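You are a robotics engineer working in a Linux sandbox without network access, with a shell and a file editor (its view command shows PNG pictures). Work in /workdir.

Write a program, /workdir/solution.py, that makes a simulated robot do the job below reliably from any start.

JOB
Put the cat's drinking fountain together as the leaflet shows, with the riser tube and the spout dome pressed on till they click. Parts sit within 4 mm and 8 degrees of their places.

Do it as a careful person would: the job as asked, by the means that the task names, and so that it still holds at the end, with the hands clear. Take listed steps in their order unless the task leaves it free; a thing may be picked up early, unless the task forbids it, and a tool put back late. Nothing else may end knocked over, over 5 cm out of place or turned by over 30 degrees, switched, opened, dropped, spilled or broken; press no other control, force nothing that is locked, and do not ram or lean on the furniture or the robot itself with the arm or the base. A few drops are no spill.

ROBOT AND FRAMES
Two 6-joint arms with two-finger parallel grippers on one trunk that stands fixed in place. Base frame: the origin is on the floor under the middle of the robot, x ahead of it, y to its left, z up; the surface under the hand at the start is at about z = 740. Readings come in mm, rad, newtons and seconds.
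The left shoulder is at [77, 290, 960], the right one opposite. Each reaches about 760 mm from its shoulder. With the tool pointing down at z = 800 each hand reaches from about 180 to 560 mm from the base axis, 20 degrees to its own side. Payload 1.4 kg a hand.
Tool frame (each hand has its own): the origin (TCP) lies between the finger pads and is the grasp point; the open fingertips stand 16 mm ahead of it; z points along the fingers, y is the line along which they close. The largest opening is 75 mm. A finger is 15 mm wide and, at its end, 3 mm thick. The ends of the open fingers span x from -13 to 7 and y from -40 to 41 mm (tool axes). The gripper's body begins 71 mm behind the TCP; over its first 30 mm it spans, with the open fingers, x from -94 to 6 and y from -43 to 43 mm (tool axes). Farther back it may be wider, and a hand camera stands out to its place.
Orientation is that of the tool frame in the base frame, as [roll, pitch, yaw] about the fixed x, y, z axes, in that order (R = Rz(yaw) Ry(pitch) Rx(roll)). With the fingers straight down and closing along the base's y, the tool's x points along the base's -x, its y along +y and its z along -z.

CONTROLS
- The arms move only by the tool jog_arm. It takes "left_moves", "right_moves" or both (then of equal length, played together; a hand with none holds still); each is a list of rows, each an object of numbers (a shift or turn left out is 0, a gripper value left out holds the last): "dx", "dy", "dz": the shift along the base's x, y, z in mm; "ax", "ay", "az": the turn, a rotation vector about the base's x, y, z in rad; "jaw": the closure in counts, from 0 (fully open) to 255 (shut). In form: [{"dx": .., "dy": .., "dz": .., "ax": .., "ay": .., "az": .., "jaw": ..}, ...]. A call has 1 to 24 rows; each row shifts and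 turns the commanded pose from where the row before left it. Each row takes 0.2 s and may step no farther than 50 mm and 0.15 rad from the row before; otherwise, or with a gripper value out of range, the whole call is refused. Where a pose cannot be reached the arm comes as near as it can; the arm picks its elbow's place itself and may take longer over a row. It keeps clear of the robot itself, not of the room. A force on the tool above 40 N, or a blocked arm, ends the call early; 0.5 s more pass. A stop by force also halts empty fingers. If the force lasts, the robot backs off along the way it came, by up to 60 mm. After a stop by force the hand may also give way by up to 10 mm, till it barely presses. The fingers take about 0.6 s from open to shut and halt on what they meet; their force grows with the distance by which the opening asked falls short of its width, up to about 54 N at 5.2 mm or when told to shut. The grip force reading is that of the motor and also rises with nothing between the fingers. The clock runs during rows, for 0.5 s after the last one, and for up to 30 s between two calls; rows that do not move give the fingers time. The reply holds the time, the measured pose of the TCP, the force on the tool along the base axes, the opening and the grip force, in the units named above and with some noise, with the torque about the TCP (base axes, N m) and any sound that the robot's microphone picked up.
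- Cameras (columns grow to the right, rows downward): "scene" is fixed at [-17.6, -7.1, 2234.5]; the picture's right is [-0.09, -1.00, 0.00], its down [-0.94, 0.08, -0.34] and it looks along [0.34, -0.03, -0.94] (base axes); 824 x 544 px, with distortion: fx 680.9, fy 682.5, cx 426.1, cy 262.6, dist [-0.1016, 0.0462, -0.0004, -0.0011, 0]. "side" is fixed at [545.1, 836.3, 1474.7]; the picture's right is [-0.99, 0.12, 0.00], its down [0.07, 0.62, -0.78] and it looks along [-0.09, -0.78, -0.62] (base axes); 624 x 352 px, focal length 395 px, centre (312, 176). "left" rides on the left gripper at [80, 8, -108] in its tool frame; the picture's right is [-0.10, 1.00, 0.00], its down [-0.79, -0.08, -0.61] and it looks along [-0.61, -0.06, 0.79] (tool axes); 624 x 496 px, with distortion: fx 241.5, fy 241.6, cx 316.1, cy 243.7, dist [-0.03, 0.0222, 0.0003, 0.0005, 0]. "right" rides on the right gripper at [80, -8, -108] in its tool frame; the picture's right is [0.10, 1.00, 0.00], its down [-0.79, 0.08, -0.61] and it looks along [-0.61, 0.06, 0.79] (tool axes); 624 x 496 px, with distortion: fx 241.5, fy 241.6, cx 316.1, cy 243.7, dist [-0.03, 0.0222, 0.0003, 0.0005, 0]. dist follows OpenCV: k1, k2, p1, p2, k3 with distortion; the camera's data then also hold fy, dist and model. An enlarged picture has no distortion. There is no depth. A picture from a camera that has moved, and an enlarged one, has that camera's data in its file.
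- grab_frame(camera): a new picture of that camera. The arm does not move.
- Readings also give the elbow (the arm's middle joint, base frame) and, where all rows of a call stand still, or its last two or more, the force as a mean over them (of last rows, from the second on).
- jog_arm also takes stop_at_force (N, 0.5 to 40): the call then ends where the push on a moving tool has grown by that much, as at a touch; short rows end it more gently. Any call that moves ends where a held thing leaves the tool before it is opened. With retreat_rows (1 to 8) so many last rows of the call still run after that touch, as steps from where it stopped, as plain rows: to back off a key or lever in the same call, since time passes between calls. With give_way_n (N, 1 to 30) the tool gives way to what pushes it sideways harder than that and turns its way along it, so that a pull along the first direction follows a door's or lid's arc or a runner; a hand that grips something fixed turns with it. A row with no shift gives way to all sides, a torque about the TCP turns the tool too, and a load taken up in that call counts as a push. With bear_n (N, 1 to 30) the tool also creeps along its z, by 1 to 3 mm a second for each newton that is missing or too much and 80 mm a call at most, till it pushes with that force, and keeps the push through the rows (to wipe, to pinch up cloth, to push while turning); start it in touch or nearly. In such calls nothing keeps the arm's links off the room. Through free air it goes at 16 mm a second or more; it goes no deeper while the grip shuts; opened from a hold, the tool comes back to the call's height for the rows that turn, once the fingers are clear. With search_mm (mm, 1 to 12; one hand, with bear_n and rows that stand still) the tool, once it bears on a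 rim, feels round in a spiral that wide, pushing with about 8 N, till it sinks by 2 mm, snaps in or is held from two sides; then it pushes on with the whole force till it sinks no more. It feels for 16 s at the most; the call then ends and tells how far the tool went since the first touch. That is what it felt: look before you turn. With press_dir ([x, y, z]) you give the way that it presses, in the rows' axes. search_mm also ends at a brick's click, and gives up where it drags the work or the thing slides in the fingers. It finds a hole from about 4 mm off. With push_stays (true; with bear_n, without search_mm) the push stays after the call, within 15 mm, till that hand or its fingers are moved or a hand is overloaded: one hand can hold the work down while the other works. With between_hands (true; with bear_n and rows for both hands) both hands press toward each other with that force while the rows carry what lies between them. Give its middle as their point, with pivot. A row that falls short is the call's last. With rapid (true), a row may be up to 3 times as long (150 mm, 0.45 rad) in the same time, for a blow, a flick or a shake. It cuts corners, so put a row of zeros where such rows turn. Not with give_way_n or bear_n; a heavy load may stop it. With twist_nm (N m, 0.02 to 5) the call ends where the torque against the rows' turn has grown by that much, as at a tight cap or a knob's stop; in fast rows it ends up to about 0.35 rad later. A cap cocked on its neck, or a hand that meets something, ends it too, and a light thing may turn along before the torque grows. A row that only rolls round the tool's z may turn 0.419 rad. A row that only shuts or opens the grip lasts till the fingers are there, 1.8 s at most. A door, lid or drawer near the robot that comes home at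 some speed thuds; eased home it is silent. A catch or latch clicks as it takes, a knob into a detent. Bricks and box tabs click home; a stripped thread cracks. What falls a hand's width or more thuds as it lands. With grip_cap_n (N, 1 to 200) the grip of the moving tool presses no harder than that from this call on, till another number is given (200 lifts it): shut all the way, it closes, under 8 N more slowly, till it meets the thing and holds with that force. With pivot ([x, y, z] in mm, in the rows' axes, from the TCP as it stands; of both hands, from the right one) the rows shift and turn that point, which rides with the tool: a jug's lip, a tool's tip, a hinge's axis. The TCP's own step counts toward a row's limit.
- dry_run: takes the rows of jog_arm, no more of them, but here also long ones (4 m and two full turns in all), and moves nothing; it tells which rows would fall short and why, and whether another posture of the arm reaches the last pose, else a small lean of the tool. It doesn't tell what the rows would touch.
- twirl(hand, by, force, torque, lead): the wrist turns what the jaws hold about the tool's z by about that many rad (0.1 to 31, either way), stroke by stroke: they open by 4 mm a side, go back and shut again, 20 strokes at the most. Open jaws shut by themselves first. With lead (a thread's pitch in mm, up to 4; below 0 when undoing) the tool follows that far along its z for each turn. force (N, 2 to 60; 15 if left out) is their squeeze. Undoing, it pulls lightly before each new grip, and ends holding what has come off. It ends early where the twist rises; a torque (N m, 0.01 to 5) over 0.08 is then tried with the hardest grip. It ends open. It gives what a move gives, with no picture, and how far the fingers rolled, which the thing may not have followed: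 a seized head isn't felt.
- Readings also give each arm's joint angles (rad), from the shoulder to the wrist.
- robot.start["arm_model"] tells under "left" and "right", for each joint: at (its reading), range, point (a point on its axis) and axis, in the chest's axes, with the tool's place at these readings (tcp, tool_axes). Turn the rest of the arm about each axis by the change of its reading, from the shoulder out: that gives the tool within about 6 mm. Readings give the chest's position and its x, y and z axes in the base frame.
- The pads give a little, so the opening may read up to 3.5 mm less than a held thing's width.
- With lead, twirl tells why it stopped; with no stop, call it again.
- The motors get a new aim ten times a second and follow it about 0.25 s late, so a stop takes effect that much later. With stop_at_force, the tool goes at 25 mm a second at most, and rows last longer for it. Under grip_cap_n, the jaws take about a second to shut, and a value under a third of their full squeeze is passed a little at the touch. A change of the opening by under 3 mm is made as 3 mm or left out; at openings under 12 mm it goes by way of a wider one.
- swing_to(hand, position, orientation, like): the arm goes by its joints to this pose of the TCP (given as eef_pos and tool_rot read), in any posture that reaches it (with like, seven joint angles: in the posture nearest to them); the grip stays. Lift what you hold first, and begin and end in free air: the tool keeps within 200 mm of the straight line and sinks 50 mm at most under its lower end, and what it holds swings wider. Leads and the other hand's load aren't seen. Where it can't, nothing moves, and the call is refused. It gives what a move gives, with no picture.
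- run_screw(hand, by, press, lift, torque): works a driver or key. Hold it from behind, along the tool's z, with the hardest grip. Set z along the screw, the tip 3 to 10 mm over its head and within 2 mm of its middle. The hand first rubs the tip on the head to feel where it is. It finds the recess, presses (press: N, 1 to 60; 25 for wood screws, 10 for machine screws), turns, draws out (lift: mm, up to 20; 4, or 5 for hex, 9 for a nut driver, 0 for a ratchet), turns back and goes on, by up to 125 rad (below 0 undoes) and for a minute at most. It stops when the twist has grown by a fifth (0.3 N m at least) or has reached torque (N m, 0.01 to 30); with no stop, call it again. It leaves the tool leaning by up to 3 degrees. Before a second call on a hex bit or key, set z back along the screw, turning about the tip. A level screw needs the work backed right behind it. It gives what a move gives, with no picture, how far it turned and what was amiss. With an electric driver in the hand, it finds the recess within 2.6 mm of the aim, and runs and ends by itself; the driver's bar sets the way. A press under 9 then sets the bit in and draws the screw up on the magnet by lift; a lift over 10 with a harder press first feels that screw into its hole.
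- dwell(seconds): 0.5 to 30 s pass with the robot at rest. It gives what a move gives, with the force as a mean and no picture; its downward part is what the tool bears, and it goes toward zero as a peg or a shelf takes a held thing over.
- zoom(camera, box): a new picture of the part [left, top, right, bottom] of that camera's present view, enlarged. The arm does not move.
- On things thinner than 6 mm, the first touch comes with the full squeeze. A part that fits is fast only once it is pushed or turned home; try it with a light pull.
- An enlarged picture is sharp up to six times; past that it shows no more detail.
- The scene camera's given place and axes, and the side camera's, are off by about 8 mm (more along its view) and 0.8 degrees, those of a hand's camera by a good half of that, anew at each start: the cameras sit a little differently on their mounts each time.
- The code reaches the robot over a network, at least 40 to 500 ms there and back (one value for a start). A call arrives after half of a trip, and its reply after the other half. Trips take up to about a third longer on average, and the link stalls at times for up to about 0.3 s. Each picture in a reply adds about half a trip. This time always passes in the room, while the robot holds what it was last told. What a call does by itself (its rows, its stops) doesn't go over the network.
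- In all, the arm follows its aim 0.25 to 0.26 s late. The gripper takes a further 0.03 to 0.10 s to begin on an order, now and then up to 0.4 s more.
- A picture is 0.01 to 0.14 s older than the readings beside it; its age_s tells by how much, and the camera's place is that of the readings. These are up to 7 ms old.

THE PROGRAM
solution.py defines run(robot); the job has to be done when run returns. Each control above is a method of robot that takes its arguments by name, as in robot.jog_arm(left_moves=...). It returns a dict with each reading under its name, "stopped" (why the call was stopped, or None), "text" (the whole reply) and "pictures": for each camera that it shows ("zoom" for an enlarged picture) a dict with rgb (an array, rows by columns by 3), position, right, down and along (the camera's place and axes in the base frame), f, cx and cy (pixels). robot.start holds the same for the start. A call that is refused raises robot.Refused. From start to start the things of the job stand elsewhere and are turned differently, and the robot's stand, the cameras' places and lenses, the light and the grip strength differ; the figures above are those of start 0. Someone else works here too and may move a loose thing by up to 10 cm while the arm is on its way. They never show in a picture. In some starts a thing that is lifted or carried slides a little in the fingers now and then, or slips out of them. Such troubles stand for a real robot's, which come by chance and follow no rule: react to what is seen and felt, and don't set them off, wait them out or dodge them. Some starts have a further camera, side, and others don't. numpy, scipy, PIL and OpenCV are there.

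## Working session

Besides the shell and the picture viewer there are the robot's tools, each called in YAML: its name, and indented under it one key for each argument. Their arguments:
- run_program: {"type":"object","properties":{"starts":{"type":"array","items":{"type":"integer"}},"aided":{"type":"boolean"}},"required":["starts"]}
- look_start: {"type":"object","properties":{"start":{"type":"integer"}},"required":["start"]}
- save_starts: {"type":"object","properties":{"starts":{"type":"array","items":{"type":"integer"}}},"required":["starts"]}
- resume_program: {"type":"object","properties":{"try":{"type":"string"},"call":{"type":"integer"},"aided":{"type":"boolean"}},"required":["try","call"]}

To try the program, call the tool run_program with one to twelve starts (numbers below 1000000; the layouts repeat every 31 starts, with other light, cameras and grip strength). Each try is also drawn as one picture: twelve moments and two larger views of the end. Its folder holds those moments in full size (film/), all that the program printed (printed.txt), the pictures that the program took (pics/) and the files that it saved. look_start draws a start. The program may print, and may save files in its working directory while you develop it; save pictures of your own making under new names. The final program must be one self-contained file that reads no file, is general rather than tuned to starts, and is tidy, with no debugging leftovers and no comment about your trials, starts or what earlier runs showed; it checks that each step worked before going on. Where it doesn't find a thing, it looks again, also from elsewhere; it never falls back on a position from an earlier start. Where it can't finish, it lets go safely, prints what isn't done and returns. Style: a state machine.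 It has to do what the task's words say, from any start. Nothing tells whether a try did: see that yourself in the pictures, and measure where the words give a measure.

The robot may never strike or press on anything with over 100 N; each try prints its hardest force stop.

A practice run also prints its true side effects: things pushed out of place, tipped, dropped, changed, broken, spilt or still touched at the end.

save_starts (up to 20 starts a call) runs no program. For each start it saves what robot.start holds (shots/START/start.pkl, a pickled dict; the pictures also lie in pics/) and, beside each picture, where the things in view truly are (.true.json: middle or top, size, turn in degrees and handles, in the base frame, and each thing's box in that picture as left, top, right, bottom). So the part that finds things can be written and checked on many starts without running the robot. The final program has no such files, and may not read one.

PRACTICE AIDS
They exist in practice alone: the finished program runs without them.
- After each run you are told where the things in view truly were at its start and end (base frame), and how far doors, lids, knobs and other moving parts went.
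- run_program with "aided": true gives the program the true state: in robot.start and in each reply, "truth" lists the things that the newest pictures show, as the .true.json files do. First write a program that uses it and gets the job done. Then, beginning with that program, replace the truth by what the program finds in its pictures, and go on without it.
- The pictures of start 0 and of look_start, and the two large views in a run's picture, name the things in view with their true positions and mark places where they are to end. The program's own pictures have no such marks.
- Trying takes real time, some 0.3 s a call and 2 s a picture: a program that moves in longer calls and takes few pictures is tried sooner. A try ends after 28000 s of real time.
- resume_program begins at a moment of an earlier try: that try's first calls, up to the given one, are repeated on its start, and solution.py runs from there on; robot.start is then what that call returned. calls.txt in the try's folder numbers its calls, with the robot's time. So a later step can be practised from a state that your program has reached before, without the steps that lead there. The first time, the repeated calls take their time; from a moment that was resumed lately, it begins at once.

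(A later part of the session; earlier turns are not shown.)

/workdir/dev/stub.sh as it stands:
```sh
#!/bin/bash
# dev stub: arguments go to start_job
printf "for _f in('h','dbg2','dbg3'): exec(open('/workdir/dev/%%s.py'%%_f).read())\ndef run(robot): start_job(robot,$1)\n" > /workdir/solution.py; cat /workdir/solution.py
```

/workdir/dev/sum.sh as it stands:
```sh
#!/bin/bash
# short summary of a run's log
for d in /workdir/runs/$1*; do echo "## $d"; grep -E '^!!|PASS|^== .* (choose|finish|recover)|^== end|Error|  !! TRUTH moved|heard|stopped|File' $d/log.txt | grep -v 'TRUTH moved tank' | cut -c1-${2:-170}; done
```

```bash
cd /workdir; cat dev/p7_plan.py
```

```text
# ---------------------------------------------------------------- room for the hand

MARGINS = np.array([0, 1, 2, 3, 5, 8, 12, 20])


class Relief:
    """A height map of things (shape, pose) that stand on a floor, grown by several margins."""

    def __init__(self, members, floor=TABLE, low=(0, -800), size=(1100, 1600)):
        self.floor, self.low = floor, np.array(low)
        heights = np.zeros(size, np.uint8)
        faces = np.concatenate([np.zeros((0, 3, 3))] + [apply(pose, shape.faces) for shape, pose in members])
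        faces = faces[np.cross(faces[:, 1] - faces[:, 0], faces[:, 2] - faces[:, 0])[:, 2] > 0.01]
        tops = np.clip(faces[..., 2].max(1) - floor, 0, 255).round()
        for k in np.argsort(tops):
            corners = ((faces[k, :, 1::-1] - self.low[::-1]) * 16).round().astype(np.int32)
            cv2.fillConvexPoly(heights, corners, tops[k], shift=4)
        layers = [heights]
        for grow in np.diff(MARGINS):
            layers.append(cv2.dilate(layers[-1], cv2.getStructuringElement(cv2.MORPH_ELLIPSE, (2 * grow + 1,) * 2)))
        self.layers = np.stack(layers, -1)

    def cells(self, points):
        index = np.clip((points[..., :2] - self.low + 0.5).astype(int), 0, np.array(self.layers.shape[:2]) - 1)
        return self.layers[index[..., 0], index[..., 1]]

    def is_bare(self, points):
        """Whether nothing stands within the widest margin of sets of points (..., n, 3)."""
        return (self.cells(points)[..., -1] == 0).all(-1)

    def needed_lift(self, points, margin):
        """How far sets of points (..., n, 3) must rise to be clear by that margin."""
        heights = self.cells(points)[..., np.searchsorted(MARGINS, margin)]
        return (heights + self.floor + margin - points[..., 2]).max(-1)

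    def misfit(self, points):
        """By how far a body with these points floats or is sunk in, even if it is a little farther aside."""
        aside = np.array([(x, y, 0) for x in (-10, 0, 10) for y in (-10, 0, 10)])[:, None]
        core = 0.8 * points + 0.2 * points.mean(0)
        return max(self.needed_lift(core + aside, 0).min(), -self.needed_lift(points + aside, 0).max())

    def clearance(self, points):
        """The widest of the margins that sets of points (..., n, 3) keep; -1 if they touch."""
        room = points[..., 2:] - self.floor
        clear = (self.cells(points) + MARGINS * 0.7 <= room).all(-2)
        return np.r_[-1, MARGINS][clear.sum(-1)]


def hand_points(opening, shut=None):
    """Points on those sides of the hand that may meet something, in the tool's frame, with the
    fingertips' way as they close to shut."""
    gaps = np.linspace(opening if shut is None else shut, opening, 3, endpoint=False)
    points = [(x, side * (gap / 2 + 1.5), TIP) for x in (-5.6, 5) for side in (1, -1) for gap in gaps]
    for z in (16, 12, 8, 3, -2, -8, -14, -20, -27, -34, -41, -48, -55, -62):
        x0, x1, y0, y1 = (np.interp(z, FINGER[:, 0], FINGER[:, k]) for k in range(1, 5))
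        for x in np.linspace(min(x0, np.interp(z, (-46, -8, 16), (-96, -28, 0))), x1, 4 if z > -10 else 7):
            points += [(x, side * (opening / 2 + y), z) for side in (1, -1) for y in (y0, y1)]
    points += [(x, y, -60) for x in np.linspace(-98, 8, 12) for y in np.linspace(-46, 46, 9)]
    points += [(x, y, z) for x in (-98, 8) for y in (-46, 0, 46) for z in range(-66, -103, -6)]
    points += [(x, y, -114) for x in range(0, 80, 6) for y in (-12, 12)]
    circle = np.array([(np.cos(a), np.sin(a), 0) for a in rad(range(0, 360, 15))])
    for middle, radius in (((89, 0, -120), 22), ((-44, 0, -166), 50), ((-44, 0, -215), 45)):
        points += [middle + radius * point for k in range(3) for point in np.roll(circle, k, 1)]
    return np.array(points, float)


def carried(poses, points):
    """Sets of points (..., n, 3) put into the room by poses (..., 4, 4)."""
    return points @ np.swapaxes(poses[..., :3, :3], -1, -2) + poses[..., None, :3, 3]


def underside(corners, step=9.0):
    """Points that cover the footprint of a body with these corners, at height 0."""
    low, high = corners.min(0), corners.max(0)
    x, y = (np.linspace(low[k], high[k], int((high[k] - low[k]) / step) + 2) for k in range(2))
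    return np.array([(a, b, 0.0) for a in x for b in y])


def bulk(shape):
    """Points that cover a shape, whichever way up it is."""
    return np.concatenate([underside(shape.corners), shape.points[::len(shape.points) // 120 + 1]])


# ---------------------------------------------------------------- grips

TILTS = (-15, 0, 12, 24, 36, 48)


def grip_pose(middle, yaw, offset, tilt):
    """The tool's pose with its pads at middle; a tilted finger reaches no deeper than an upright one."""
    deeper = 8 * np.cos(tilt) + max(7 * np.sin(tilt), -3.6 * np.sin(tilt)) - 8
    return flat(*middle, yaw) @ shift(offset, 0, deeper) @ pointing(0, tilt) @ shift(2, 0, -8)


def grips(*holds):
    """Ways to hold a part: the tool's pose in the part's frame, the width held, and a cost."""
    return [(grip_pose(middle, rad(yaw), offset, rad(tilt)), width, abs(offset) / 25 + ((tilt - 8) / 30) ** 2)
            for middle, yaws, width, offsets in holds for yaw in yaws for offset in offsets for tilt in TILTS]


def all_round(middle, yaws, width, depth=5.0, tilts=range(-180, 180, 5)):
    """Grips from all sides of one closing line, with the fingertips depth past it."""
    return [(flat(*middle, rad(yaw)) @ pointing(0, rad(tilt)) @ shift(0.5, 0, depth - TIP), width, 1.0)
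            for yaw in yaws for tilt in tilts]


def by_rim(half_x, half_y, z):
    """Grips on a tray's thin wall."""
    return grips(*[((0, y, z), (0, 180), 3, (-55, 0)) for y in (-half_y, half_y)],
                 *[((x, 0, z), (90, 270), 3, (-45, 0)) for x in (-half_x, half_x)])


ROUND = range(0, 360, 15)
GRIPS = {
    'tank': grips(*[((0, y, 72), (0, 180), 3, (0,)) for y in (-73.5, 73.5)],
                  *[((x, 0, 72), (90, 270), 3, (0,)) for x in (-83.5, 83.5)]),
    'pump': grips(((0, 0, 22), (90, 270), 44, (0, -6)), ((0, 0, 22), (0, 180), 36, (0, -10))),
    'foam': grips(((0, 0, 23), (90,), 44, (0,)), ((0, 0, 20), (0,), 22, (0,))),
    'cover': grips(((0, 0, 27), (90, 270), 58, (0, -12, -24))),
    'riser': grips(((0, 0, 68), (0,), 16, (0,))),
    'deck': grips(((0, AXIS_Y, 14.5), ROUND, 28, (0,))),
    'filter': grips(((0, 0, 16), (0,), 46, (0, -12, -28))),
    'plate': grips(((0, AXIS_Y, 20), ROUND, 32, (0,))),
    'dome': grips(((0, 0, 20.5), (0,), 50, (0,))),
}
# Grips that serve only to bring a part nearer, or to set it upright after a fall.
SPARE_GRIPS = {
    'deck': by_rim(79, 69, 12), 'plate': by_rim(83.5, 73.5, 18),
    'pump': all_round((0, 0, 19), (90, 270), 44) + all_round((0, 0, 19), (0, 180), 36),
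    'foam': all_round((0, 5, 21), (90, 270), 44) + all_round((0, 0, 21), (0,), 22),
    'cover': all_round((0, 0, 22), (90, 270), 58),
    'riser': all_round((0, 0, 55), (0,), 16, 4.0, range(-125, 130, 5)),
    'dome': all_round((0, 0, 20.5), (0,), 50, 7.0),
}
# The share of its width that a soft part keeps in the grip.
SQUASH = {'foam': 0.55}
# A block may be taken askew by these angles: the closing fingers square it.
TWISTS = dict.fromkeys(('pump', 'foam', 'filter'), rad([0, -9, 9, -18, 18])) | {'cover': rad([0, -7, 7])}

# ---------------------------------------------------------------- entries

# A part enters its opening on a slant: one corner dips in first, set aside to where it is free, and
# is then drawn against the opening's side while the part is levelled. An entry gives the opening's
# height over the part's place and its half size, the mm aside, the slant's degrees and the corners.
Entry = collections.namedtuple('Entry', 'height half aside slant corners')
BOX = np.array([(1, -1), (-1, -1), (1, 1), (-1, 1)])
RING = np.array([(np.cos(a), np.sin(a)) for a in rad([270, 90, 0, 180, 45, 225, 135, 315])])
ENTRIES = {'pump': Entry(8.2, (22, 18), -4, 8, BOX), 'foam': Entry(8.2, (11, 11), -3.3, 14, RING[:1]),
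           'cover': Entry(8.2, (26.5, 35.5), 3.3, 5, BOX[:2]), 'riser': Entry(12, (5, 5), 2.5, 12, RING),
           'deck': Entry(69, (8.5, 8.5), 3.5, 12, RING), 'filter': Entry(5.3, (45, 23), -4, 5, BOX),
           'plate': Entry(38, (8.5, 8.5), 3.5, 12, RING), 'dome': Entry(15, (8.5, 8.5), 3.5, 12, RING)}
# Before their entries foam and cover pass the pump's top, level and shifted along y by so many mm.
PUMP_TOP, PAST_PUMP = 34, {'foam': -3, 'cover': 0}
# A tray that is threaded on the riser meets the tank's rim at this height over its place.
RIMS = {'deck': 31, 'plate': 6}


def enclosed(name):
    """A part and what it shields from the hand as it goes in."""
    return [name, 'pump', 'foam'] if name == 'cover' else [name]


def hover(name):
    """How high over its place a part is brought before it is lowered."""
    return max(ENTRIES[name].height + 25, 100 - PLACES[name][2, 3])


def guide(name):
    """The point of a part that has to be right at its opening."""
    return {'deck': (0, AXIS_Y, 0), 'plate': (0, AXIS_Y, 6)}.get(name, (0, 0, 0))


def slanted(name, corner, share, aside, above):
    """A part's pose, seen from its place, on a share of its slant: that corner is lowest, so far
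    above the opening, and set aside by so many times the entry's measure."""
    entry = ENTRIES[name]
    down = corner / entry.half / norm(corner / entry.half)
    pivot = shift(*corner * entry.half) @ shift(*guide(name))
    step = np.r_[corner * entry.aside * aside, entry.height + above,
                 np.cross((0, 0, 1), (*down, 0)) * rad(entry.slant) * share]
    return nudge(pivot, step) @ inv(pivot)


# ---------------------------------------------------------------- planning

LEG_COST = 4.0
OPEN_TO_TAKE, OPEN_TO_LEAVE = 20.0, 9.0


def reach_cost(arm, tools, lift=60):
    """What it costs an arm to work at tool poses and up to lift above them; infinite where it can't."""
    room = np.min([joint_room(arm.joints(shift(0, 0, up) @ tools)) for up in {0, lift}], 0)
    return np.where(room > 0.07, 2.5 * np.maximum(1 - room / 0.3, 0) ** 2, np.inf)


def crowding(clearance):
    return np.where(clearance >= 2, np.maximum(3 / np.maximum(clearance, 1) - 0.3, 0), np.inf)


def tank_relief(names):
    """The tank with these parts in their places, in its own frame."""
    members = [(SHAPES['tank'], np.eye(4))] + [(SHAPES[name], PLACES[name]) for name in names]
    return Relief(members, 0, (-250, -250), (500, 500))


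class Room:
    """The free space as it is known, without some things and what is in them."""

    def __init__(self, world, without=()):
        self.world = world
        names = [name for name in world.things() if name not in without and world.parent[name] not in without]
        self.relief = Relief([(SHAPES[name], world.pose(name)) for name in names])
        self.left, self.right = max(world.table[:, 1].max(), 420) + 30, min(world.table[:, 1].min(), -420) - 30

    def clearance(self, points):
        x, y, z = np.moveaxis(points, -1, 0)
        trunk = ((x < 178) & (z < 880)) | ((x < 140) & (z < 960))
        shoulders = (np.hypot(x - 77, np.abs(y) - 290) < 85) & (z < 1015)
        return np.where((trunk | shoulders).any(-1), -1, self.relief.clearance(points))

    def astray(self, points):
        """A cost for going sideways past all known things, where a wall may stand."""
        beyond = np.maximum(points[..., 1].max(-1) - self.left, self.right - points[..., 1].min(-1))
        return (np.maximum(beyond, 0) / 25) ** 2

    def cost(self, points):
        return crowding(self.clearance(points)) + self.astray(points)

    def spots(self, name, rest=np.eye(4)):
        """Poses at which a part would rest free on the table."""
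        yaws = np.arange(0, 2 * np.pi / symmetry(name, rest) - 0.01, rad(15))
        poses = np.array([flat(x, y, TABLE, yaw) for x in range(250, 640, 25) for y in range(-400, 401, 25)
                          for yaw in yaws])
        planes, corners = ConvexHull(self.world.table).equations, apply(rest, SHAPES[name].corners)
        outline = carried(poses, underside(corners, 999))
        poses = poses[(outline[..., :2] @ planes[:, :2].T + planes[:, 2] < 0).all((1, 2))]
        return poses[self.relief.is_bare(carried(poses, underside(corners, 15)))] @ rest

    def way(self, arm, target, points):
        """Joint readings, a row each, of a clear way to a pose; None if there is none."""
        best, goal = (np.inf, None), arm.joints(target)
        if joint_room(goal) < -0.02:
            return None
        low = min(arm.pose[2, 3], target[2, 3])
        for pull, rise in itertools.product((0, 60, 140), (0, 40, 80, 120, 170, 230)):
            stops = [arm.q, raised(arm, arm.pose, low + rise, pull), raised(arm, target, low + rise, pull), goal]
            if any(q is None for q in stops):
                continue
            path = np.concatenate([a + np.outer(eased(int(np.abs((b - a) / JOINT_PACE).max()) + 2), b - a)
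                                   for a, b in zip(stops, stops[1:]) if np.abs(b - a).max() > 1e-3] or [[goal]])
            swept = carried(np.array([arm.true_pose(q) for q in path]), points)
            clear = self.clearance(swept)
            ends = np.minimum(norm(swept - swept[0]).max(-1), norm(swept - swept[-1]).max(-1))
            wanted = np.minimum(20, min(clear[0], clear[-1]) + ends / 4)
            cost = 0.02 * len(path) + np.maximum(wanted - clear, 0).max() + self.astray(swept).max()
            if cost < best[0] and not ((clear < 0) & (ends > 30)).any():
                best = cost, path
        return best[1]


def raised(arm, pose, level, pull):
    """The joints for a pose lifted to a level and drawn toward the shoulder by pull, or as needed."""
    inward = arm.root[:2] - pose[:2, 3]
    poses = [shift(*inward / norm(inward) * way, max(level - pose[2, 3], 0)) @ pose
             for way in range(pull, pull + 150, 10) if way == 0 or norm(inward) - way > 220]
    return next((q for q in map(arm.joints, poses) if joint_room(q) > 0.0), None)


Leg = collections.namedtuple('Leg', 'side take grip width target final')


class Planner:
    """Finds how to bring a part to a goal: at once, or with stops on the table to change the grip
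    or the hand. Costs are kept by pose, arm, turn of the part's symmetry and grip. A thorough
    planner also uses the spare grips, and lays the part down in any way."""

    def __init__(self, world, name, without=(), thorough=False):
        self.world, self.name, self.room = world, name, Room(world, (name, *without))
        self.holder = world.parent[name] if world.parent[name] in SIDES else None
        spare = SPARE_GRIPS.get(name, []) * thorough
        own = [(inv(world.local[name]), world.arms[self.holder].width, 0)] if self.holder else []
        self.grips, self.widths, self.costs = (np.array(column) for column in zip(*spare, *GRIPS[name], *own))
        self.is_spare = np.arange(len(self.grips)) < len(spare)
        count = SYMMETRY[name]
        self.turns = np.array([turn('z', 2 * np.pi * k / count) for k in range(count)])
        self.tools = self.turns[:, None] @ self.grips
        self.rests = [np.eye(4)] + (RESTS[name][1:] + FALLS[name]) * thorough
        if lean_of(world.pose(name)) < rad(20):
            self.guises = [(turn('z', twist), 15 * twist ** 2) for twist in TWISTS.get(name, [0])]
        else:
            self.guises = [(np.eye(4), 0)] + ([(FLIPS[name], 0)] if name in FLIPS else [])

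    def hands(self, spare):
        """The hand's points for each grip: open by spare, or with none shut on the part."""
        squash = SQUASH.get(self.name, 1)
        points = {width: hand_points(min(width + spare, WIDEST) if spare else width * squash, width * squash)
                  for width in set(self.widths)}
        return np.array([points[width] for width in self.widths])

    def rough(self, poses, wanted=True, lift=60):
        """Costs of reach alone."""
        wanted = np.broadcast_to(wanted, self.tools.shape[:2])
        costs = np.full((len(poses), 2, *wanted.shape), np.inf)
        for k, arm in enumerate(self.world.arms.values()):
            costs[:, k, wanted] = reach_cost(arm, poses[:, None] @ self.tools[wanted], lift)
        return costs

    def exact(self, pose, spare=OPEN_TO_TAKE, room=None):
        """Costs of the grip, of reach, of crowding and of what has gone wrong there before."""
        tools = pose @ self.tools
        costs = self.costs / 2 + self.rough(pose[None])[0] + (room or self.room).cost(carried(tools, self.hands(spare)))
        for side, failed in self.world.failures:
            off = inv(failed) @ tools
            alike = (norm(off[..., :3, 3]) < 30) & (np.trace(off[..., :3, :3], 0, -2, -1) > 1 + 2 * np.cos(rad(22)))
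            costs[SIDES.index(side)] += 3 * alike
        return costs

    def taking(self):
        """The poses as which the part may be taken, askew or turned over, and their costs."""
        poses = np.array([self.world.pose(self.name) @ guise for guise, _ in self.guises])
        return poses, np.array([self.exact(pose) + cost for pose, (_, cost) in zip(poses, self.guises)])

    def stops(self, most, wanted=True):
        """Some free poses on the table, and their costs as far as the reach and the table tell."""
        poses, costs, bare = [], [], Relief([], 0, size=(1, 1))
        for rest in self.rests:
            lying = self.costs / 2 + crowding(bare.clearance(carried(rest @ self.tools, self.hands(OPEN_TO_TAKE))))
            poses.append(thinned(self.room.spots(self.name, rest), most))
            costs.append(self.rough(poses[-1], wanted & np.isfinite(lying)) + lying)
        return np.concatenate(poses), np.concatenate(costs)

    def view_cost(self):
        """A cost for a poor view of the part as it goes in. The tank's wall may hide the part, and a
        tray hides the tank unless the camera is on the collar's side."""
        if self.name in ('deck', 'plate'):
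            aside = np.abs(np.arctan2(self.tools[..., 1, 1], self.tools[..., 0, 1]))
            return np.where(aside < rad(62), 2.0 * aside ** 2, np.inf)
        points, shares = apply(PLACES[self.name], SHAPES[self.name].points[::5]), np.ones(self.tools.shape[:2])
        for spin, grip in itertools.product(range(len(self.turns)), np.flatnonzero(~self.is_spare)):
            eye = (PLACES[self.name] @ self.tools[spin, grip] @ self.world.local['left camera'])[:3, 3]
            shares[spin, grip] = hidden(SHAPES['tank'].faces, eye, points, 8).mean()
        return 5.0 * shares ** 2

    def fitting(self, tanks):
        """Costs of putting the part into tanks at these poses: in its place, where it may sit a little
        tipped in the fingers, and on its best slant."""
        name, order = self.name, list(PLACES)
        relief = tank_relief([other for other in order[:order.index(name)] if other not in enclosed(name)])
        seated = crowding(np.min([relief.clearance(carried(PLACES[name] @ self.tools @ turn('y', tip), hands))
                                  for hands in map(self.hands, (0, OPEN_TO_LEAVE)) for tip in rad([-3, 3])], 0))
        seated += self.view_cost() + np.where(self.is_spare, np.inf, 0)
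        wanted, entering = np.isfinite(seated), []
        for corner in ENTRIES[name].corners[:4]:
            slant = PLACES[name] @ slanted(name, corner, 1, 1, -4)
            entering.append(crowding(relief.clearance(carried(slant @ self.tools, self.hands(0))))
                            + self.rough(tanks @ slant, wanted, 0))
        return seated + self.rough(tanks @ PLACES[name], wanted, hover(name)) + np.min(entering, 0)

    def goal_costs(self, goal):
        if self.name == 'tank':
            return self.exact(goal, OPEN_TO_LEAVE)
        outside = self.exact(goal, OPEN_TO_LEAVE, Room(self.world, (self.name, 'tank')))
        return outside + self.fitting(self.world.pose('tank')[None])[0]

    def nearest_spot(self):
        """The free pose on the table at which the held part can be set down soonest; None if none."""
        spots, costs = self.stops(1500, np.arange(len(self.grips)) == len(self.grips) - 1)
        costs = costs[:, SIDES.index(self.holder), :, -1] + 3 * (1 - spots[:, 2, 2:3])
        costs += norm(spots[:, :2, 3] - self.world.pose(self.name)[:2, 3])[:, None] / 100
        for k, spin in zip(*np.unravel_index(np.argsort(costs, None)[:200], costs.shape)):
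            if np.isfinite(costs[k, spin] + self.exact(spots[k])[SIDES.index(self.holder), spin, -1]):
                return spots[k] @ self.turns[spin]
        return None

    def route(self, goal):
        """The first leg of the best route; None if there is no route."""
        takes = self.taking()[1]
        if self.holder:
            takes[:] = np.inf
            takes[0, SIDES.index(self.holder), 0, -1] = 0
        poses = np.array([self.world.pose(self.name), goal])
        costs = np.array([takes.min(0), self.goal_costs(goal)])
        if costs.min(2).sum(0).min() > LEG_COST + 1:
            poses, costs = (np.concatenate(pair) for pair in zip((poses, costs), self.stops(700)))
        checked, least = {0, 1}, costs.min(2)
        while True:
            legs = cheapest(least)
            unchecked = {node for node, _, _ in legs} - checked
            if not unchecked:
                break
            for node in unchecked:
                costs[node] = self.exact(poses[node])
                least[node] = costs[node].min(1)
            checked |= unchecked
        if not legs:
            return None
        node, arm, grip = legs[0]
        first, last = (costs[k, arm, :, grip].argmin() for k in (0, node))
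        (guise, _), held = self.guises[takes[:, arm, first, grip].argmin()], self.tools[first, grip]
        target = poses[node] @ self.turns[last] @ inv(self.turns[first])
        return Leg(SIDES[arm], guise @ held, held, self.widths[grip], target, node == 1)


def lookout(world, point, distance):
    """An arm and a pose, above all parts, from which its camera sees a point past the fingers and
    the tank's wall; rather one from which it has not looked before."""
    best, room, hand = (np.inf, None, None), Room(world), hand_points(WIDEST)
    wall = apply(world.pose('tank'), SHAPES['tank'].faces) if 'tank' in world.local else np.zeros((0, 3, 3))
    for arm in world.arms.values():
        sight = arm.mount[:3, 3] + distance * np.array([-np.sin(rad(16)), 0, np.cos(rad(16))])
        toward = np.arctan2(point[1] - arm.root[1], point[0] - arm.root[0])
        for swing, tilt in itertools.product(rad(range(-60, 61, 20)), rad(range(-12, 61, 12))):
            pose = shift(*point) @ pointing(toward + swing, tilt) @ shift(*-sight)
            pose[2, 3] = max(pose[2, 3], TABLE + 165)
            cost = reach_cost(arm, pose) + room.cost(apply(pose, hand)) + swing ** 2 + 3 * tilt ** 2
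            eye = apply(pose, arm.mount[:3, 3])
            cost += norm(pose[:3, 3] - arm.pose[:3, 3]) / 400 + sum(norm(eye - used) < 70 for used in world.lookouts)
            cost += 2 * hidden(wall, eye, point + 15 * np.c_[RING, np.zeros(8)], 5).mean()
            if cost < best[0] and (pose[0, 3] < 500 or 'leaflet' in world.local):
                best = cost, arm, pose
    return best[1:]


def thinned(poses, most):
    return poses[np.random.default_rng(0).permutation(len(poses))[:most]]


def cheapest(costs):
    """Legs (pose, arm, grip) from pose 0 to pose 1, given each pose's cost with each arm and grip."""
    to_go = np.full(len(costs), np.inf)
    to_go[1] = 0
    stages = [to_go]
    for _ in range(2):
        held = (costs + to_go[:, None, None]).min(0)
        to_go = np.minimum(to_go, (costs + held).min((1, 2)) + LEG_COST)
        to_go[0] = np.inf
        stages.append(to_go)
    legs, node = [], 0
    for to_go in stages[::-1]:
        total = costs[node] + costs + to_go[:, None, None]
        if node != 1 and np.isfinite(total.min()):
            legs.append(np.unravel_index(total.argmin(), total.shape))
            node = legs[-1][0]
    return legs


def trip_cost(take, fit):
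    """The likely cost of bringing a part in, from the costs (..., arm, grip) at its two ends."""
    same_hand = (take.min(-1) + fit.min(-1)).min(-1) + LEG_COST + 1
    other_hand = np.minimum(take.min((-2, -1)), 40) + np.minimum(fit.min((-2, -1)), 40) + 2.5 * LEG_COST
    return np.minimum(np.minimum((take + fit).min((-2, -1)), same_hand), other_hand)


def best_tank_pose(world, names):
    """Where the tank should stand so that these parts go in most easily; None if it does already."""
    mover, tank = Planner(world, 'tank'), tank_relief(['riser'])
    poses = np.concatenate([[world.pose('tank')], thinned(mover.room.spots('tank'), 1200)])
    take = mover.exact(poses[0])
    moving = np.minimum((take + mover.rough(poses)).min((1, 2, 3)), take.min() + LEG_COST + 2) + LEG_COST
    moving[0] = 0
    parts, bound = [], moving.copy()
    for k, name in enumerate(names):
        planner = Planner(world, name, ('tank', *names[:k]))
        (starts, take), fit = planner.taking(), planner.fitting(poses).min(2) + planner.costs / 2
        usable = np.isfinite(take).any(1)
        hands = carried(starts[:, None, None] @ planner.tools, planner.hands(OPEN_TO_TAKE))[usable]
        parts.append((take, usable, hands, fit))
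        bound += trip_cost(take.min((0, 2)), fit)
    best = (np.inf, 0)
    for k in [0, *np.argsort(bound)[:150]]:
        if bound[k] < best[0]:
            total = moving[k]
            for take, usable, hands, fit in parts:
                hindrance = np.zeros(usable.shape)
                hindrance[usable] = crowding(tank.clearance(apply(inv(poses[k]), hands)))
                total += trip_cost((take + hindrance[:, None]).min((0, 2)), fit[k])
            best = min(best, (total, k))
    return poses[best[1]] if best[1] else None
```

View /workdir/runs/036_start21/film.png

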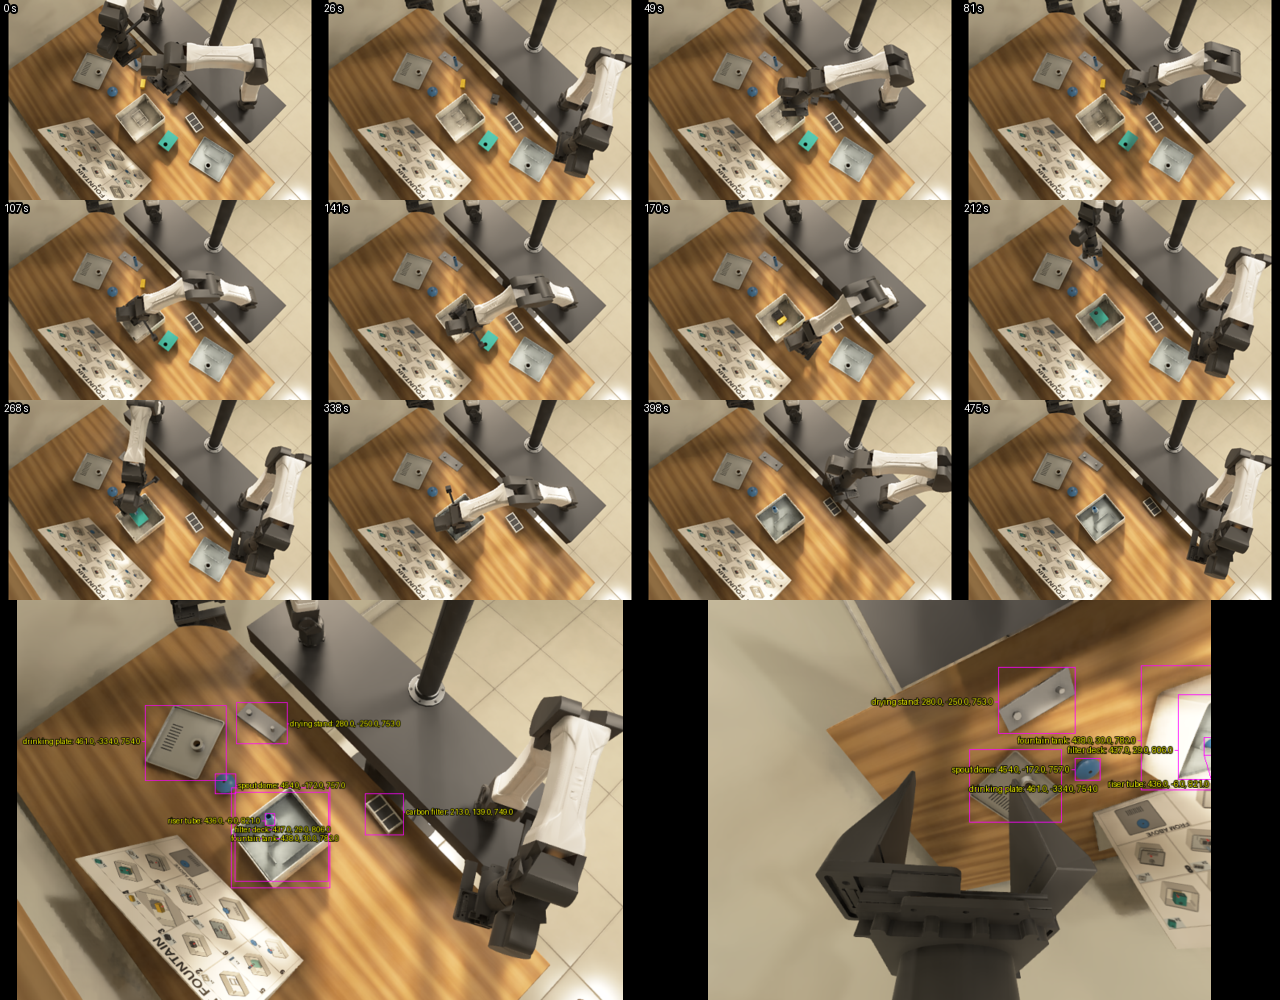

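View /workdir/runs/036_start27/film.png

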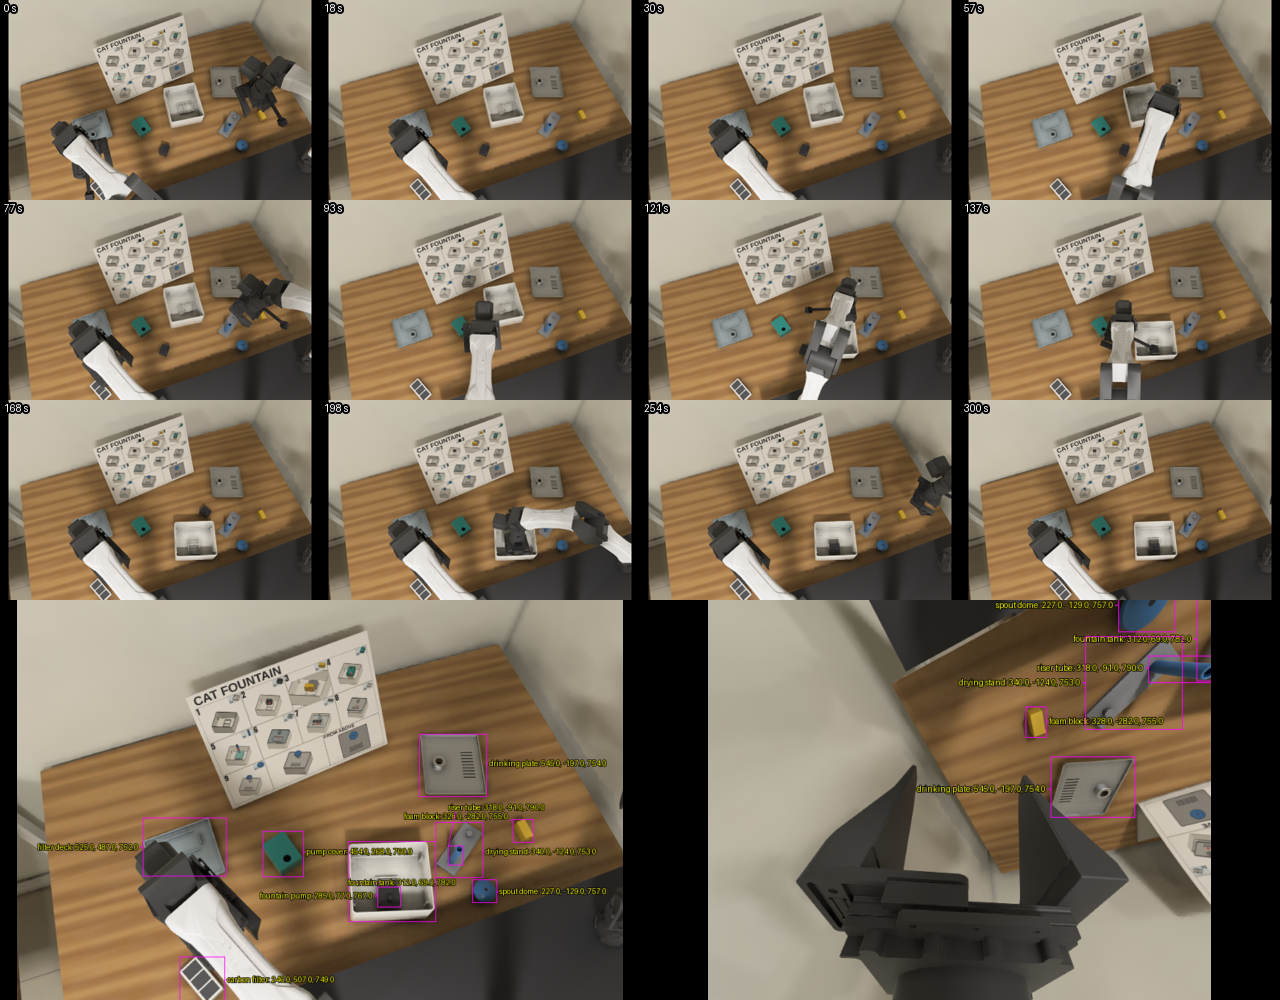

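```bash
cd /workdir; dev/stub.sh ""; cat dev/p6_world.py; grep -n "TRUNK" dev/p*.py; cat dev/ck.py
```

```text
for _f in('h','dbg2','dbg3'): exec(open('/workdir/dev/%s.py'%_f).read())
def run(robot): start_job(robot,)
# ---------------------------------------------------------------- what is known of the room

SIDES = ('left', 'right')
FRAMES = (*SIDES, 'left drift', 'right drift', 'left camera', 'right camera', 'scene camera', 'fingers', *SHAPES)
JOINT_OFFSET, JOINT_DRIFT = rad([1.5, 1, 1, 2, 2.2, 2.2]), 0.002
FIT_FLOOR = spread(0.12, 0.12)


def skew(v):
    return np.array([[0, -v[2], v[1]], [v[2], 0, -v[0]], [-v[1], v[0], 0]])


class World:
    """A Kalman filter over the joints' errors and all poses. A frame's pose is kept in its parent's
    axes: a loose part's in the room's (parent None), a held part's in the tool's, a fitted part's
    in the tank's."""

    def __init__(self, robot):
        self.robot = robot
        self.arms = {side: Arm(robot, side) for side in SIDES}
        self.slot = {name: slice(6 * k, 6 * k + 6) for k, name in enumerate(FRAMES)}
        self.cov = np.zeros((6 * len(FRAMES),) * 2)
        self.parent, self.local = dict.fromkeys(SIDES), {}
        self.shapes, self.table = dict(SHAPES), np.array([(350.0, -100), (350, 100), (500, 0)])
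        self.fitted = []  # the parts that are in their places
        self.last_seen = {}  # the poses of things that have gone missing
        self.refuted = collections.defaultdict(list)  # the places where a thing only seemed to be
        self.votes = {}  # for things whose turn is in doubt: what speaks for each further right angle
        self.lookouts = []  # where the hands' cameras have looked from since the last part went in
        self.failures = []  # (side, tool pose) where something went wrong
        for side, arm in self.arms.items():
            self.loosen(side, np.diag(JOINT_OFFSET ** 2))
            self.loosen(side + ' drift', np.eye(6) * JOINT_DRIFT ** 2)
            self.settle(side, arm.pose, spread(8, 8))
            self.put(side + ' camera', side, arm.mount, spread(4.5, 0.5))
        self.put('scene camera', None, camera_pose(robot.start['pictures']['scene']), spread(10, 0.8))

    def things(self):
        """The things whose places are known."""
        return [name for name in SHAPES if name in self.local and (self.parent[name] != 'tank' or 'tank' in self.local)]

    def contents(self, parent):
        return [name for name in SHAPES if name in self.local and self.parent[name] == parent]

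    def pose(self, name):
        if name is None:
            return np.eye(4)
        if name in self.arms:
            return self.arms[name].pose
        return self.pose(self.parent[name]) @ self.local[name]

    def put(self, name, parent, local, cov):
        self.parent[name], self.local[name] = parent, local
        self.votes.pop(name, None)
        self.cov[self.slot[name]] = self.cov[:, self.slot[name]] = 0
        self.loosen(name, cov)

    def hand_over(self, name, parent, cov):
        """Gives a thing another parent, where it is; it may move by cov as it changes over."""
        change = np.eye(len(self.cov))
        change[self.slot[name]] = np.kron(np.eye(2), self.pose(parent)[:3, :3].T) @ self.relative(name, parent)[0]
        self.cov = change @ self.cov @ change.T
        self.parent[name], self.local[name] = parent, inv(self.pose(parent)) @ self.pose(name)
        self.loosen(name, cov)

    def loosen(self, name, cov):
        self.cov[self.slot[name], self.slot[name]] += cov

    def forget(self, name):
        if name in self.things():
            self.last_seen[name] = self.pose(name)
        self.local.pop(name, None)

    def refute(self, name):
        self.refuted[name].append(self.local.pop(name)[:2, 3])

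    def whole(self, name):
        """A thing's shape with all that is in it."""
        shape = SHAPES[name]
        for part in self.contents(name):
            shape = shape.joined(SHAPES[part], self.local[part])
        return shape

    def mark_table(self):
        """Where things have stood, there is table."""
        for name in self.contents(None):
            footprint = apply(self.pose(name), underside(SHAPES[name].corners, 999))
            self.table = np.concatenate([self.table, footprint[:, :2]])

    def slopes(self, name, point):
        """How a frame moves at this point of the room with each number of the state."""
        slopes = np.zeros((6, len(self.cov)))
        while name not in (None, *SIDES):
            axes, lever = self.pose(self.parent[name])[:3, :3], point - self.pose(name)[:3, 3]
            slopes[:, self.slot[name]] = np.block([[axes, -skew(lever) @ axes], [0 * axes, axes]])
            name = self.parent[name]
        if name in SIDES:
            arm = self.arms[name]
            joints = arm.slopes(apply(inv(arm.pose), point), arm.q)
            slopes[:, self.slot[name]] = slopes[:, self.slot[name + ' drift']] = joints
        return slopes

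    def relative(self, name, other):
        """The slopes and the covariance of a frame's pose as seen from another."""
        point = self.pose(name)[:3, 3]
        slopes = self.slopes(name, point) - self.slopes(other, point)
        return slopes, slopes @ self.cov @ slopes.T + spread(0.02, 0.01)

    def learn(self, name, camera, fit):
        """Takes in a fit that was made with this filter's pose and covariance as its prior."""
        pull = (fit.info + np.linalg.inv(self.relative(name, camera)[1])) @ between(self.pose(name), fit.pose)
        damp = np.linalg.inv(np.eye(6) + fit.info @ FIT_FLOOR)
        self.update(name, camera, damp @ fit.info, damp @ pull)

    def settle(self, name, pose, cov):
        """Takes in that a thing rests at a pose, as its parent sees it, give or take cov."""
        info = np.linalg.inv(cov)
        self.update(name, self.parent[name], info, info @ between(self.pose(name), pose))

    def update(self, name, other, info, pull):
        slopes, cov = self.relative(name, other)
        gain = self.cov @ slopes.T @ np.linalg.inv(np.eye(6) + info @ cov)
        step = gain @ pull
        self.cov -= gain @ info @ slopes @ self.cov
        self.cov = (self.cov + self.cov.T) / 2
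        for side, arm in self.arms.items():
            arm.offset += step[self.slot[side]]
            arm.drift += step[self.slot[side + ' drift']]
        for frame in self.local:
            self.local[frame] = nudge(self.local[frame], step[self.slot[frame]])

    def age(self, side):
        """As an arm travels, the drift of its joints gives way to a new one."""
        arm, name = self.arms[side], side + ' drift'
        kept, arm.travel = np.exp(-arm.travel / 0.2), 0.0
        arm.drift *= kept
        self.cov[self.slot[name]] *= kept
        self.cov[:, self.slot[name]] *= kept
        self.loosen(name, np.eye(6) * (1 - kept ** 2) * JOINT_DRIFT ** 2)

    # ------------------------------------------------------------ pictures

    def pixels(self, source, points):
        """Where points of the room show in the plain picture of 'left', 'right' or 'scene'."""
        lens = self.robot.start['pictures'][source]
        seen = apply(inv(self.pose(source + ' camera')), points)
        rays = np.clip(seen[:, :2] / np.maximum(seen[:, 2:], 1), -1.5, 1.5)
        square = (rays ** 2).sum(1, keepdims=True)
        bend = lens.get('dist', (0, 0))
        return rays * (1 + bend[0] * square + bend[1] * square ** 2) * lens['f'] + (lens['cx'], lens['cy'])

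    def view(self, source, points, margin):
        """An enlarged picture of these points and margin mm around them."""
        lens = self.robot.start['pictures'][source]
        size = np.array(lens['rgb'].shape[1::-1])
        pixels = self.pixels(source, points)
        border = margin * lens['f'] / norm(points - self.pose(source + ' camera')[:3, 3]).min()
        low, high = np.clip(pixels.min(0) - border, 0, size), np.clip(pixels.max(0) + border, 0, size)
        half = size / 2 * max(((high - low) / size).max(), 1 / 6)
        middle = np.clip((low + high) / 2, half, size - half)
        box = np.r_[middle - half, middle + half].round().astype(int).tolist()
        picture = self.robot.zoom(camera=source, box=box)['pictures']['zoom']
        if source in self.arms:
            arm = self.arms[source]
            arm.set_reading(camera_pose(picture) @ inv(arm.mount))
            self.age(source)
        return View(picture, self.pose(source + ' camera'))

    def corners(self, names):
        return np.concatenate([apply(self.pose(name), SHAPES[name].corners) for name in names])

    def screen(self, name, points, view):
        """The triangles that may hide a thing that lies within these points."""
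        pixels = view.project(points)
        low, high = pixels.min(0) - 40, pixels.max(0) + 40
        faces = [TRUNK, *(arm.faces() for arm in self.arms.values())]
        for other in self.things():
            pixels = view.project(self.corners([other]))
            if other != name and (pixels.max(0) > low).all() and (pixels.min(0) < high).all():
                faces.append(apply(self.pose(other), self.shapes[other].faces))
        return np.concatenate(faces)

    def measure(self, name, source, view):
        """Fits a thing in a view, and learns from the fit if it is a good one. A poor fit is tried
        again as if the thing had been nudged."""
        camera = source + ' camera'
        view.pose = self.pose(camera)
        screen = self.screen(name, self.corners([name]), view)

        def attempt(spin=0.0):
            pose = self.pose(name) @ turn('z', spin)
            return locate(view, self.shapes[name], pose, self.relative(name, camera)[1], screen)

        fit = attempt()
        if name in self.votes and fit.share > 0.4:
            fit = self.vote(name, [fit] + [attempt(k * np.pi / 2) for k in range(1, len(self.votes[name]))])
        if fit.match < 0.58 and fit.share > (0.45 if self.parent[name] else 0.2) and name not in self.fitted:
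            before = self.cov.copy()
            self.loosen(name, spread(7, 7) if self.parent[name] else standing_doubt(name, self.pose(name), 10, 8))
            other = attempt()
            if other.match > max(fit.match + 0.1, 0.45):
                fit = other
            else:
                self.cov = before
        if fit.is_good:
            self.learn(name, camera, fit)
        return fit

    def vote(self, name, fits):
        """Turns a thing by as many right angles as its fits so far speak for, and gives that fit."""
        votes = self.votes[name] + fits[0].share * np.array([fit.match for fit in fits])
        best = votes.argmax()
        self.local[name] = self.local[name] @ turn('z', best * np.pi / 2)
        self.votes[name] = np.roll(votes, -best)
        if votes[best] - np.sort(votes)[-2] > 0.2:
            del self.votes[name]
        return fits[best]

    def look(self, source, names, framed, margin=5.0):
        """Takes a picture of the framed things, and fits the named ones. Gives the fits by name."""
        if source in self.arms:
            self.age(source)
        doubt = max(np.trace(self.relative(name, source + ' camera')[1][:3, :3]) for name in framed)
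        view = self.view(source, self.corners(framed), margin + 2 * np.sqrt(doubt))
        return {name: self.measure(name, source, view) for name in names
                if name in framed or view.contains(view.project(self.corners([name]))).any()}

    def calibrate(self, side):
        """Finds how the hand's camera sits, from where the fingers show. Gives the match."""
        arm, camera = self.arms[side], side + ' camera'
        shape = Shape(finger_solids(arm.opening), (), (-0.6, -0.3, -0.1), 2.0, shaded=False)
        view = self.view(side, apply(arm.pose, shape.corners[shape.corners[:, 2] > -45]), 12)
        self.put('fingers', side, np.eye(4), spread(0.05, 0.05))
        fit = locate(view, shape, arm.pose, self.relative('fingers', camera)[1], apply(arm.pose, HAND_BODY))
        if fit.match > 0.35:
            self.learn('fingers', camera, fit)
        return fit.match


dev/p3_parts.py:121:TRUNK = loft([(140, 400, 0, 850), (140, 400, 0, 930)], arc=1)
dev/p6_world.py:176:        faces = [TRUNK, *(arm.faces() for arm in self.arms.values())]
dev/p8_find.py:106:        faces += [TRUNK, *(arm.faces() for arm in self.world.arms.values())] * with_robot
exec(open('/workdir/dev/h.py').read())
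class Fake:
    class Refused(Exception): pass
def load(pat):
    ck=sorted(glob.glob('/workdir/runs/'+pat))[0];r=Fake();r.start=pickle.load(open(os.path.dirname(ck)+'/../start.pkl','rb'))
    job=Job(r);state,n,j,w,arms,side,tr=pickle.load(open(ck,'rb'))
    job.__dict__.update(j);job.world.__dict__.update(w);job.fitted=job.world.fitted
    if job.leg: job.leg=Leg(*job.leg)
    for s in arms: job.arms[s].__dict__.update(arms[s])
    job.arm=job.arms.get(side);return job,tr
```

run_program:
  starts: [21,26,27]
  aided: true

```text
start 21: the program ran to its end; ended at 480 s after 323 calls; force stops 0; side effects: none; picture: runs/037_start21/film.png
truly, at the start (base frame, mm): fountain tank middle [438.0, 30.0, 782.0], turned 178.0 degrees; fountain pump middle [252.0, 58.0, 763.0], turned -149.0 degrees; foam block middle [316.0, -105.0, 755.0], turned 42.0 degrees; pump cover middle [410.0, 187.0, 760.0], turned -79.0 degrees; filter deck middle [314.0, 377.0, 752.0], turned -75.0 degrees; carbon filter middle [258.0, 203.0, 749.0], turned 82.0 degrees; drinking plate middle [461.0, -334.0, 754.0], turned 28.0 degrees; riser tube middle [273.0, -211.0, 790.0], turned -80.0 degrees; spout dome middle [454.0, -172.0, 757.0], turned -139.0 degrees; drying stand middle [280.0, -250.0, 753.0], turned -80.0 degrees
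truly, at the end (base frame, mm): fountain tank middle [438.0, 30.0, 782.0], turned 178.0 degrees; fountain pump middle [437.0, 2.0, 767.0], turned 177.0 degrees; foam block middle [438.0, 35.0, 759.0], turned -2.0 degrees; pump cover middle [438.0, 15.0, 764.0], turned 178.0 degrees; filter deck middle [438.0, 29.0, 806.0], turned 178.0 degrees; carbon filter middle [440.0, 56.0, 806.0], turned 178.0 degrees; drinking plate middle [438.0, 29.0, 833.0], turned 178.0 degrees; riser tube middle [437.0, -6.0, 821.0], turned -139.0 degrees; spout dome middle [437.0, -6.0, 866.0], turned -152.0 degrees; drying stand middle [280.0, -250.0, 753.0], turned -80.0 degrees
The fountain is put together.
end 323 calls ['pump', 'foam', 'cover', 'riser', 'deck', 'filter', 'plate', 'dome']

start 26: the program ran to its end; ended at 833 s after 424 calls; force stops 0; side effects: none; picture: runs/037_start26/film.png
truly, at the start (base frame, mm): fountain tank middle [557.0, 163.0, 782.0], turned -87.0 degrees; fountain pump middle [401.0, 216.0, 763.0], turned 100.0 degrees; foam block middle [415.0, 49.0, 755.0], turned -172.0 degrees; pump cover middle [582.0, -5.0, 760.0], turned 135.0 degrees; filter deck middle [541.0, 409.0, 752.0], turned -29.0 degrees; carbon filter middle [355.0, 421.0, 749.0], turned 163.0 degrees; drinking plate middle [536.0, -242.0, 754.0], turned 172.0 degrees; riser tube middle [354.0, -127.0, 790.0], turned -82.0 degrees; spout dome middle [315.0, -216.0, 760.0], turned -86.0 degrees; drying stand middle [360.0, -166.0, 753.0], turned -82.0 degrees
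truly, at the end (base frame, mm): fountain tank middle [406.0, 187.0, 782.0], turned 163.0 degrees; fountain pump middle [397.0, 160.0, 767.0], turned 163.0 degrees; foam block middle [407.0, 192.0, 759.0], turned 163.0 degrees; pump cover middle [401.0, 173.0, 764.0], turned 163.0 degrees; filter deck middle [405.0, 186.0, 806.0], turned 164.0 degrees; carbon filter middle [414.0, 213.0, 806.0], turned 164.0 degrees; drinking plate middle [405.0, 186.0, 833.0], turned 163.0 degrees; riser tube middle [395.0, 152.0, 821.0], turned -126.0 degrees; spout dome middle [395.0, 152.0, 866.0], turned -46.0 degrees; drying stand middle [358.0, -165.0, 753.0], turned -81.0 degrees
pump: not where expected: tank
pump: no route
cover: not where expected: cover
The fountain is put together.
end 424 calls ['pump', 'foam', 'cover', 'riser', 'deck', 'filter', 'plate', 'dome']

start 27: the program ran to its end; ended at 428 s after 207 calls; force stops 0; side effects: none; picture: runs/037_start27/film.png
truly, at the start (base frame, mm): fountain tank middle [485.0, 58.0, 782.0], turned 173.0 degrees; fountain pump middle [320.0, 203.0, 763.0], turned 141.0 degrees; foam block middle [328.0, -282.0, 755.0], turned -179.0 degrees; pump cover middle [454.0, 268.0, 760.0], turned 107.0 degrees; filter deck middle [525.0, 487.0, 752.0], turned 93.0 degrees; carbon filter middle [246.0, 507.0, 749.0], turned 26.0 degrees; drinking plate middle [545.0, -197.0, 754.0], turned -18.0 degrees; riser tube middle [318.0, -91.0, 790.0], turned -56.0 degrees; spout dome middle [227.0, -129.0, 757.0], turned -148.0 degrees; drying stand middle [340.0, -124.0, 753.0], turned -56.0 degrees
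truly, at the end (base frame, mm): fountain tank middle [311.0, 64.0, 782.0], turned 72.0 degrees; fountain pump middle [284.0, 72.0, 767.0], turned 72.0 degrees; foam block middle [328.0, -282.0, 755.0], turned -179.0 degrees; pump cover middle [454.0, 268.0, 760.0], turned 107.0 degrees; filter deck middle [525.0, 487.0, 752.0], turned 93.0 degrees; carbon filter middle [246.0, 507.0, 749.0], turned 26.0 degrees; drinking plate middle [545.0, -197.0, 754.0], turned -18.0 degrees; riser tube middle [318.0, -91.0, 790.0], turned -56.0 degrees; spout dome middle [227.0, -129.0, 757.0], turned -148.0 degrees; drying stand middle [340.0, -124.0, 753.0], turned -56.0 degrees
foam: no route
foam: no route
foam: no route
foam: no route
foam: no route
Not fitted: foam, cover, riser, deck, filter, plate, dome
end 207 calls ['pump']
```

```bash
cd /workdir; cat solution.py | head -5; dev/sum.sh 037_start27 200 | head -60; ls runs/037_start27/ck
```

```text
for _f in('h','dbg2','dbg3'): exec(open('/workdir/dev/%s.py'%_f).read())
def run(robot): start_job(robot,)
## /workdir/runs/037_start27
== #126 t=229 real=401 choose tank true c=[485.0, 58.0, 782.0] yaw=173.0 tilt=0 z=[740.0, 825.0] | est [478.5  71.3 740. ] yaw 175.4 lean 0.2
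== #144 t=262 real=452 choose tank true c=[310.0, 64.0, 782.0] yaw=72.0 tilt=0 z=[740.0, 825.0] | est [302.7  72.6 740.3] yaw 74.7 lean 0.1
  PASS pump 8.2 w0 True height 1.8 -> 0.7 [-0.9 -0.6  0.5 -0.2  0.4 -0.2] ([744.0, 791.0], 2)
  PASS pump 8.2 w4.5 True height 8.9 -> 0.7 [-0.9 -0.6  0.5 -0.2  0.4 -0.2] ([744.0, 791.0], 2)
== #190 t=346 real=575 choose pump true c=[284.0, 72.0, 767.0] yaw=72.0 tilt=0 z=[744.0, 790.0] | est [272.6  81.5 745.1] yaw 74.7 lean 0.3
== #190 t=346 real=577 choose foam true c=[328.0, -282.0, 755.0] yaw=-179.0 tilt=0 z=[740.0, 770.0] | est [ 335.5 -271.5  739.6] yaw 3.2 lean 0.2
== #190 t=346 real=587 choose foam 
== #196 t=372 real=617 choose foam true c=[328.0, -282.0, 755.0] yaw=-179.0 tilt=0 z=[740.0, 770.0] | est [ 335.4 -271.4  739.8] yaw 3.0 lean 0.2
== #196 t=372 real=629 choose foam 
== #201 t=393 real=652 choose foam true c=[328.0, -282.0, 755.0] yaw=-179.0 tilt=0 z=[740.0, 770.0] | est [ 335.3 -271.8  740.2] yaw 3.1 lean 0.1
== #201 t=393 real=664 choose foam 
== #206 t=413 real=685 choose foam true c=[328.0, -282.0, 755.0] yaw=-179.0 tilt=0 z=[740.0, 770.0] | est [ 335.5 -271.2  739.9] yaw 3.1 lean 0.2
== #206 t=413 real=696 finish foam 
== end #207 t=428 real=709 ['pump']
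0000_prepare.pkl
0008_survey.pkl
0089_inspect.pkl
0092_inspect.pkl
0095_survey.pkl
0105_inspect.pkl
0108_inspect.pkl
0111_inspect.pkl
0116_inspect.pkl
0119_inspect.pkl
0123_inspect.pkl
0126_choose.pkl
0126_inspect.pkl
0126_plan.pkl
0127_approach.pkl
0130_take.pkl
0136_carry.pkl
0137_set_down.pkl
0144_approach.pkl
0144_choose.pkl
0144_plan.pkl
0148_take.pkl
0154_carry.pkl
0156_set_down.pkl
0163_plan.pkl
0165_approach.pkl
0168_take.pkl
0174_carry.pkl
0176_fit.pkl
0185_settle.pkl
0186_release.pkl
0189_check.pkl
0190_accept.pkl
0190_choose.pkl
0190_plan.pkl
0190_survey.pkl
0194_inspect.pkl
0196_choose.pkl
0196_inspect.pkl
0196_plan.pkl
0196_survey.pkl
0199_inspect.pkl
0201_choose.pkl
0201_inspect.pkl
0201_plan.pkl
0201_survey.pkl
0204_inspect.pkl
0206_choose.pkl
0206_finish.pkl
0206_inspect.pkl
0206_plan.pkl
```

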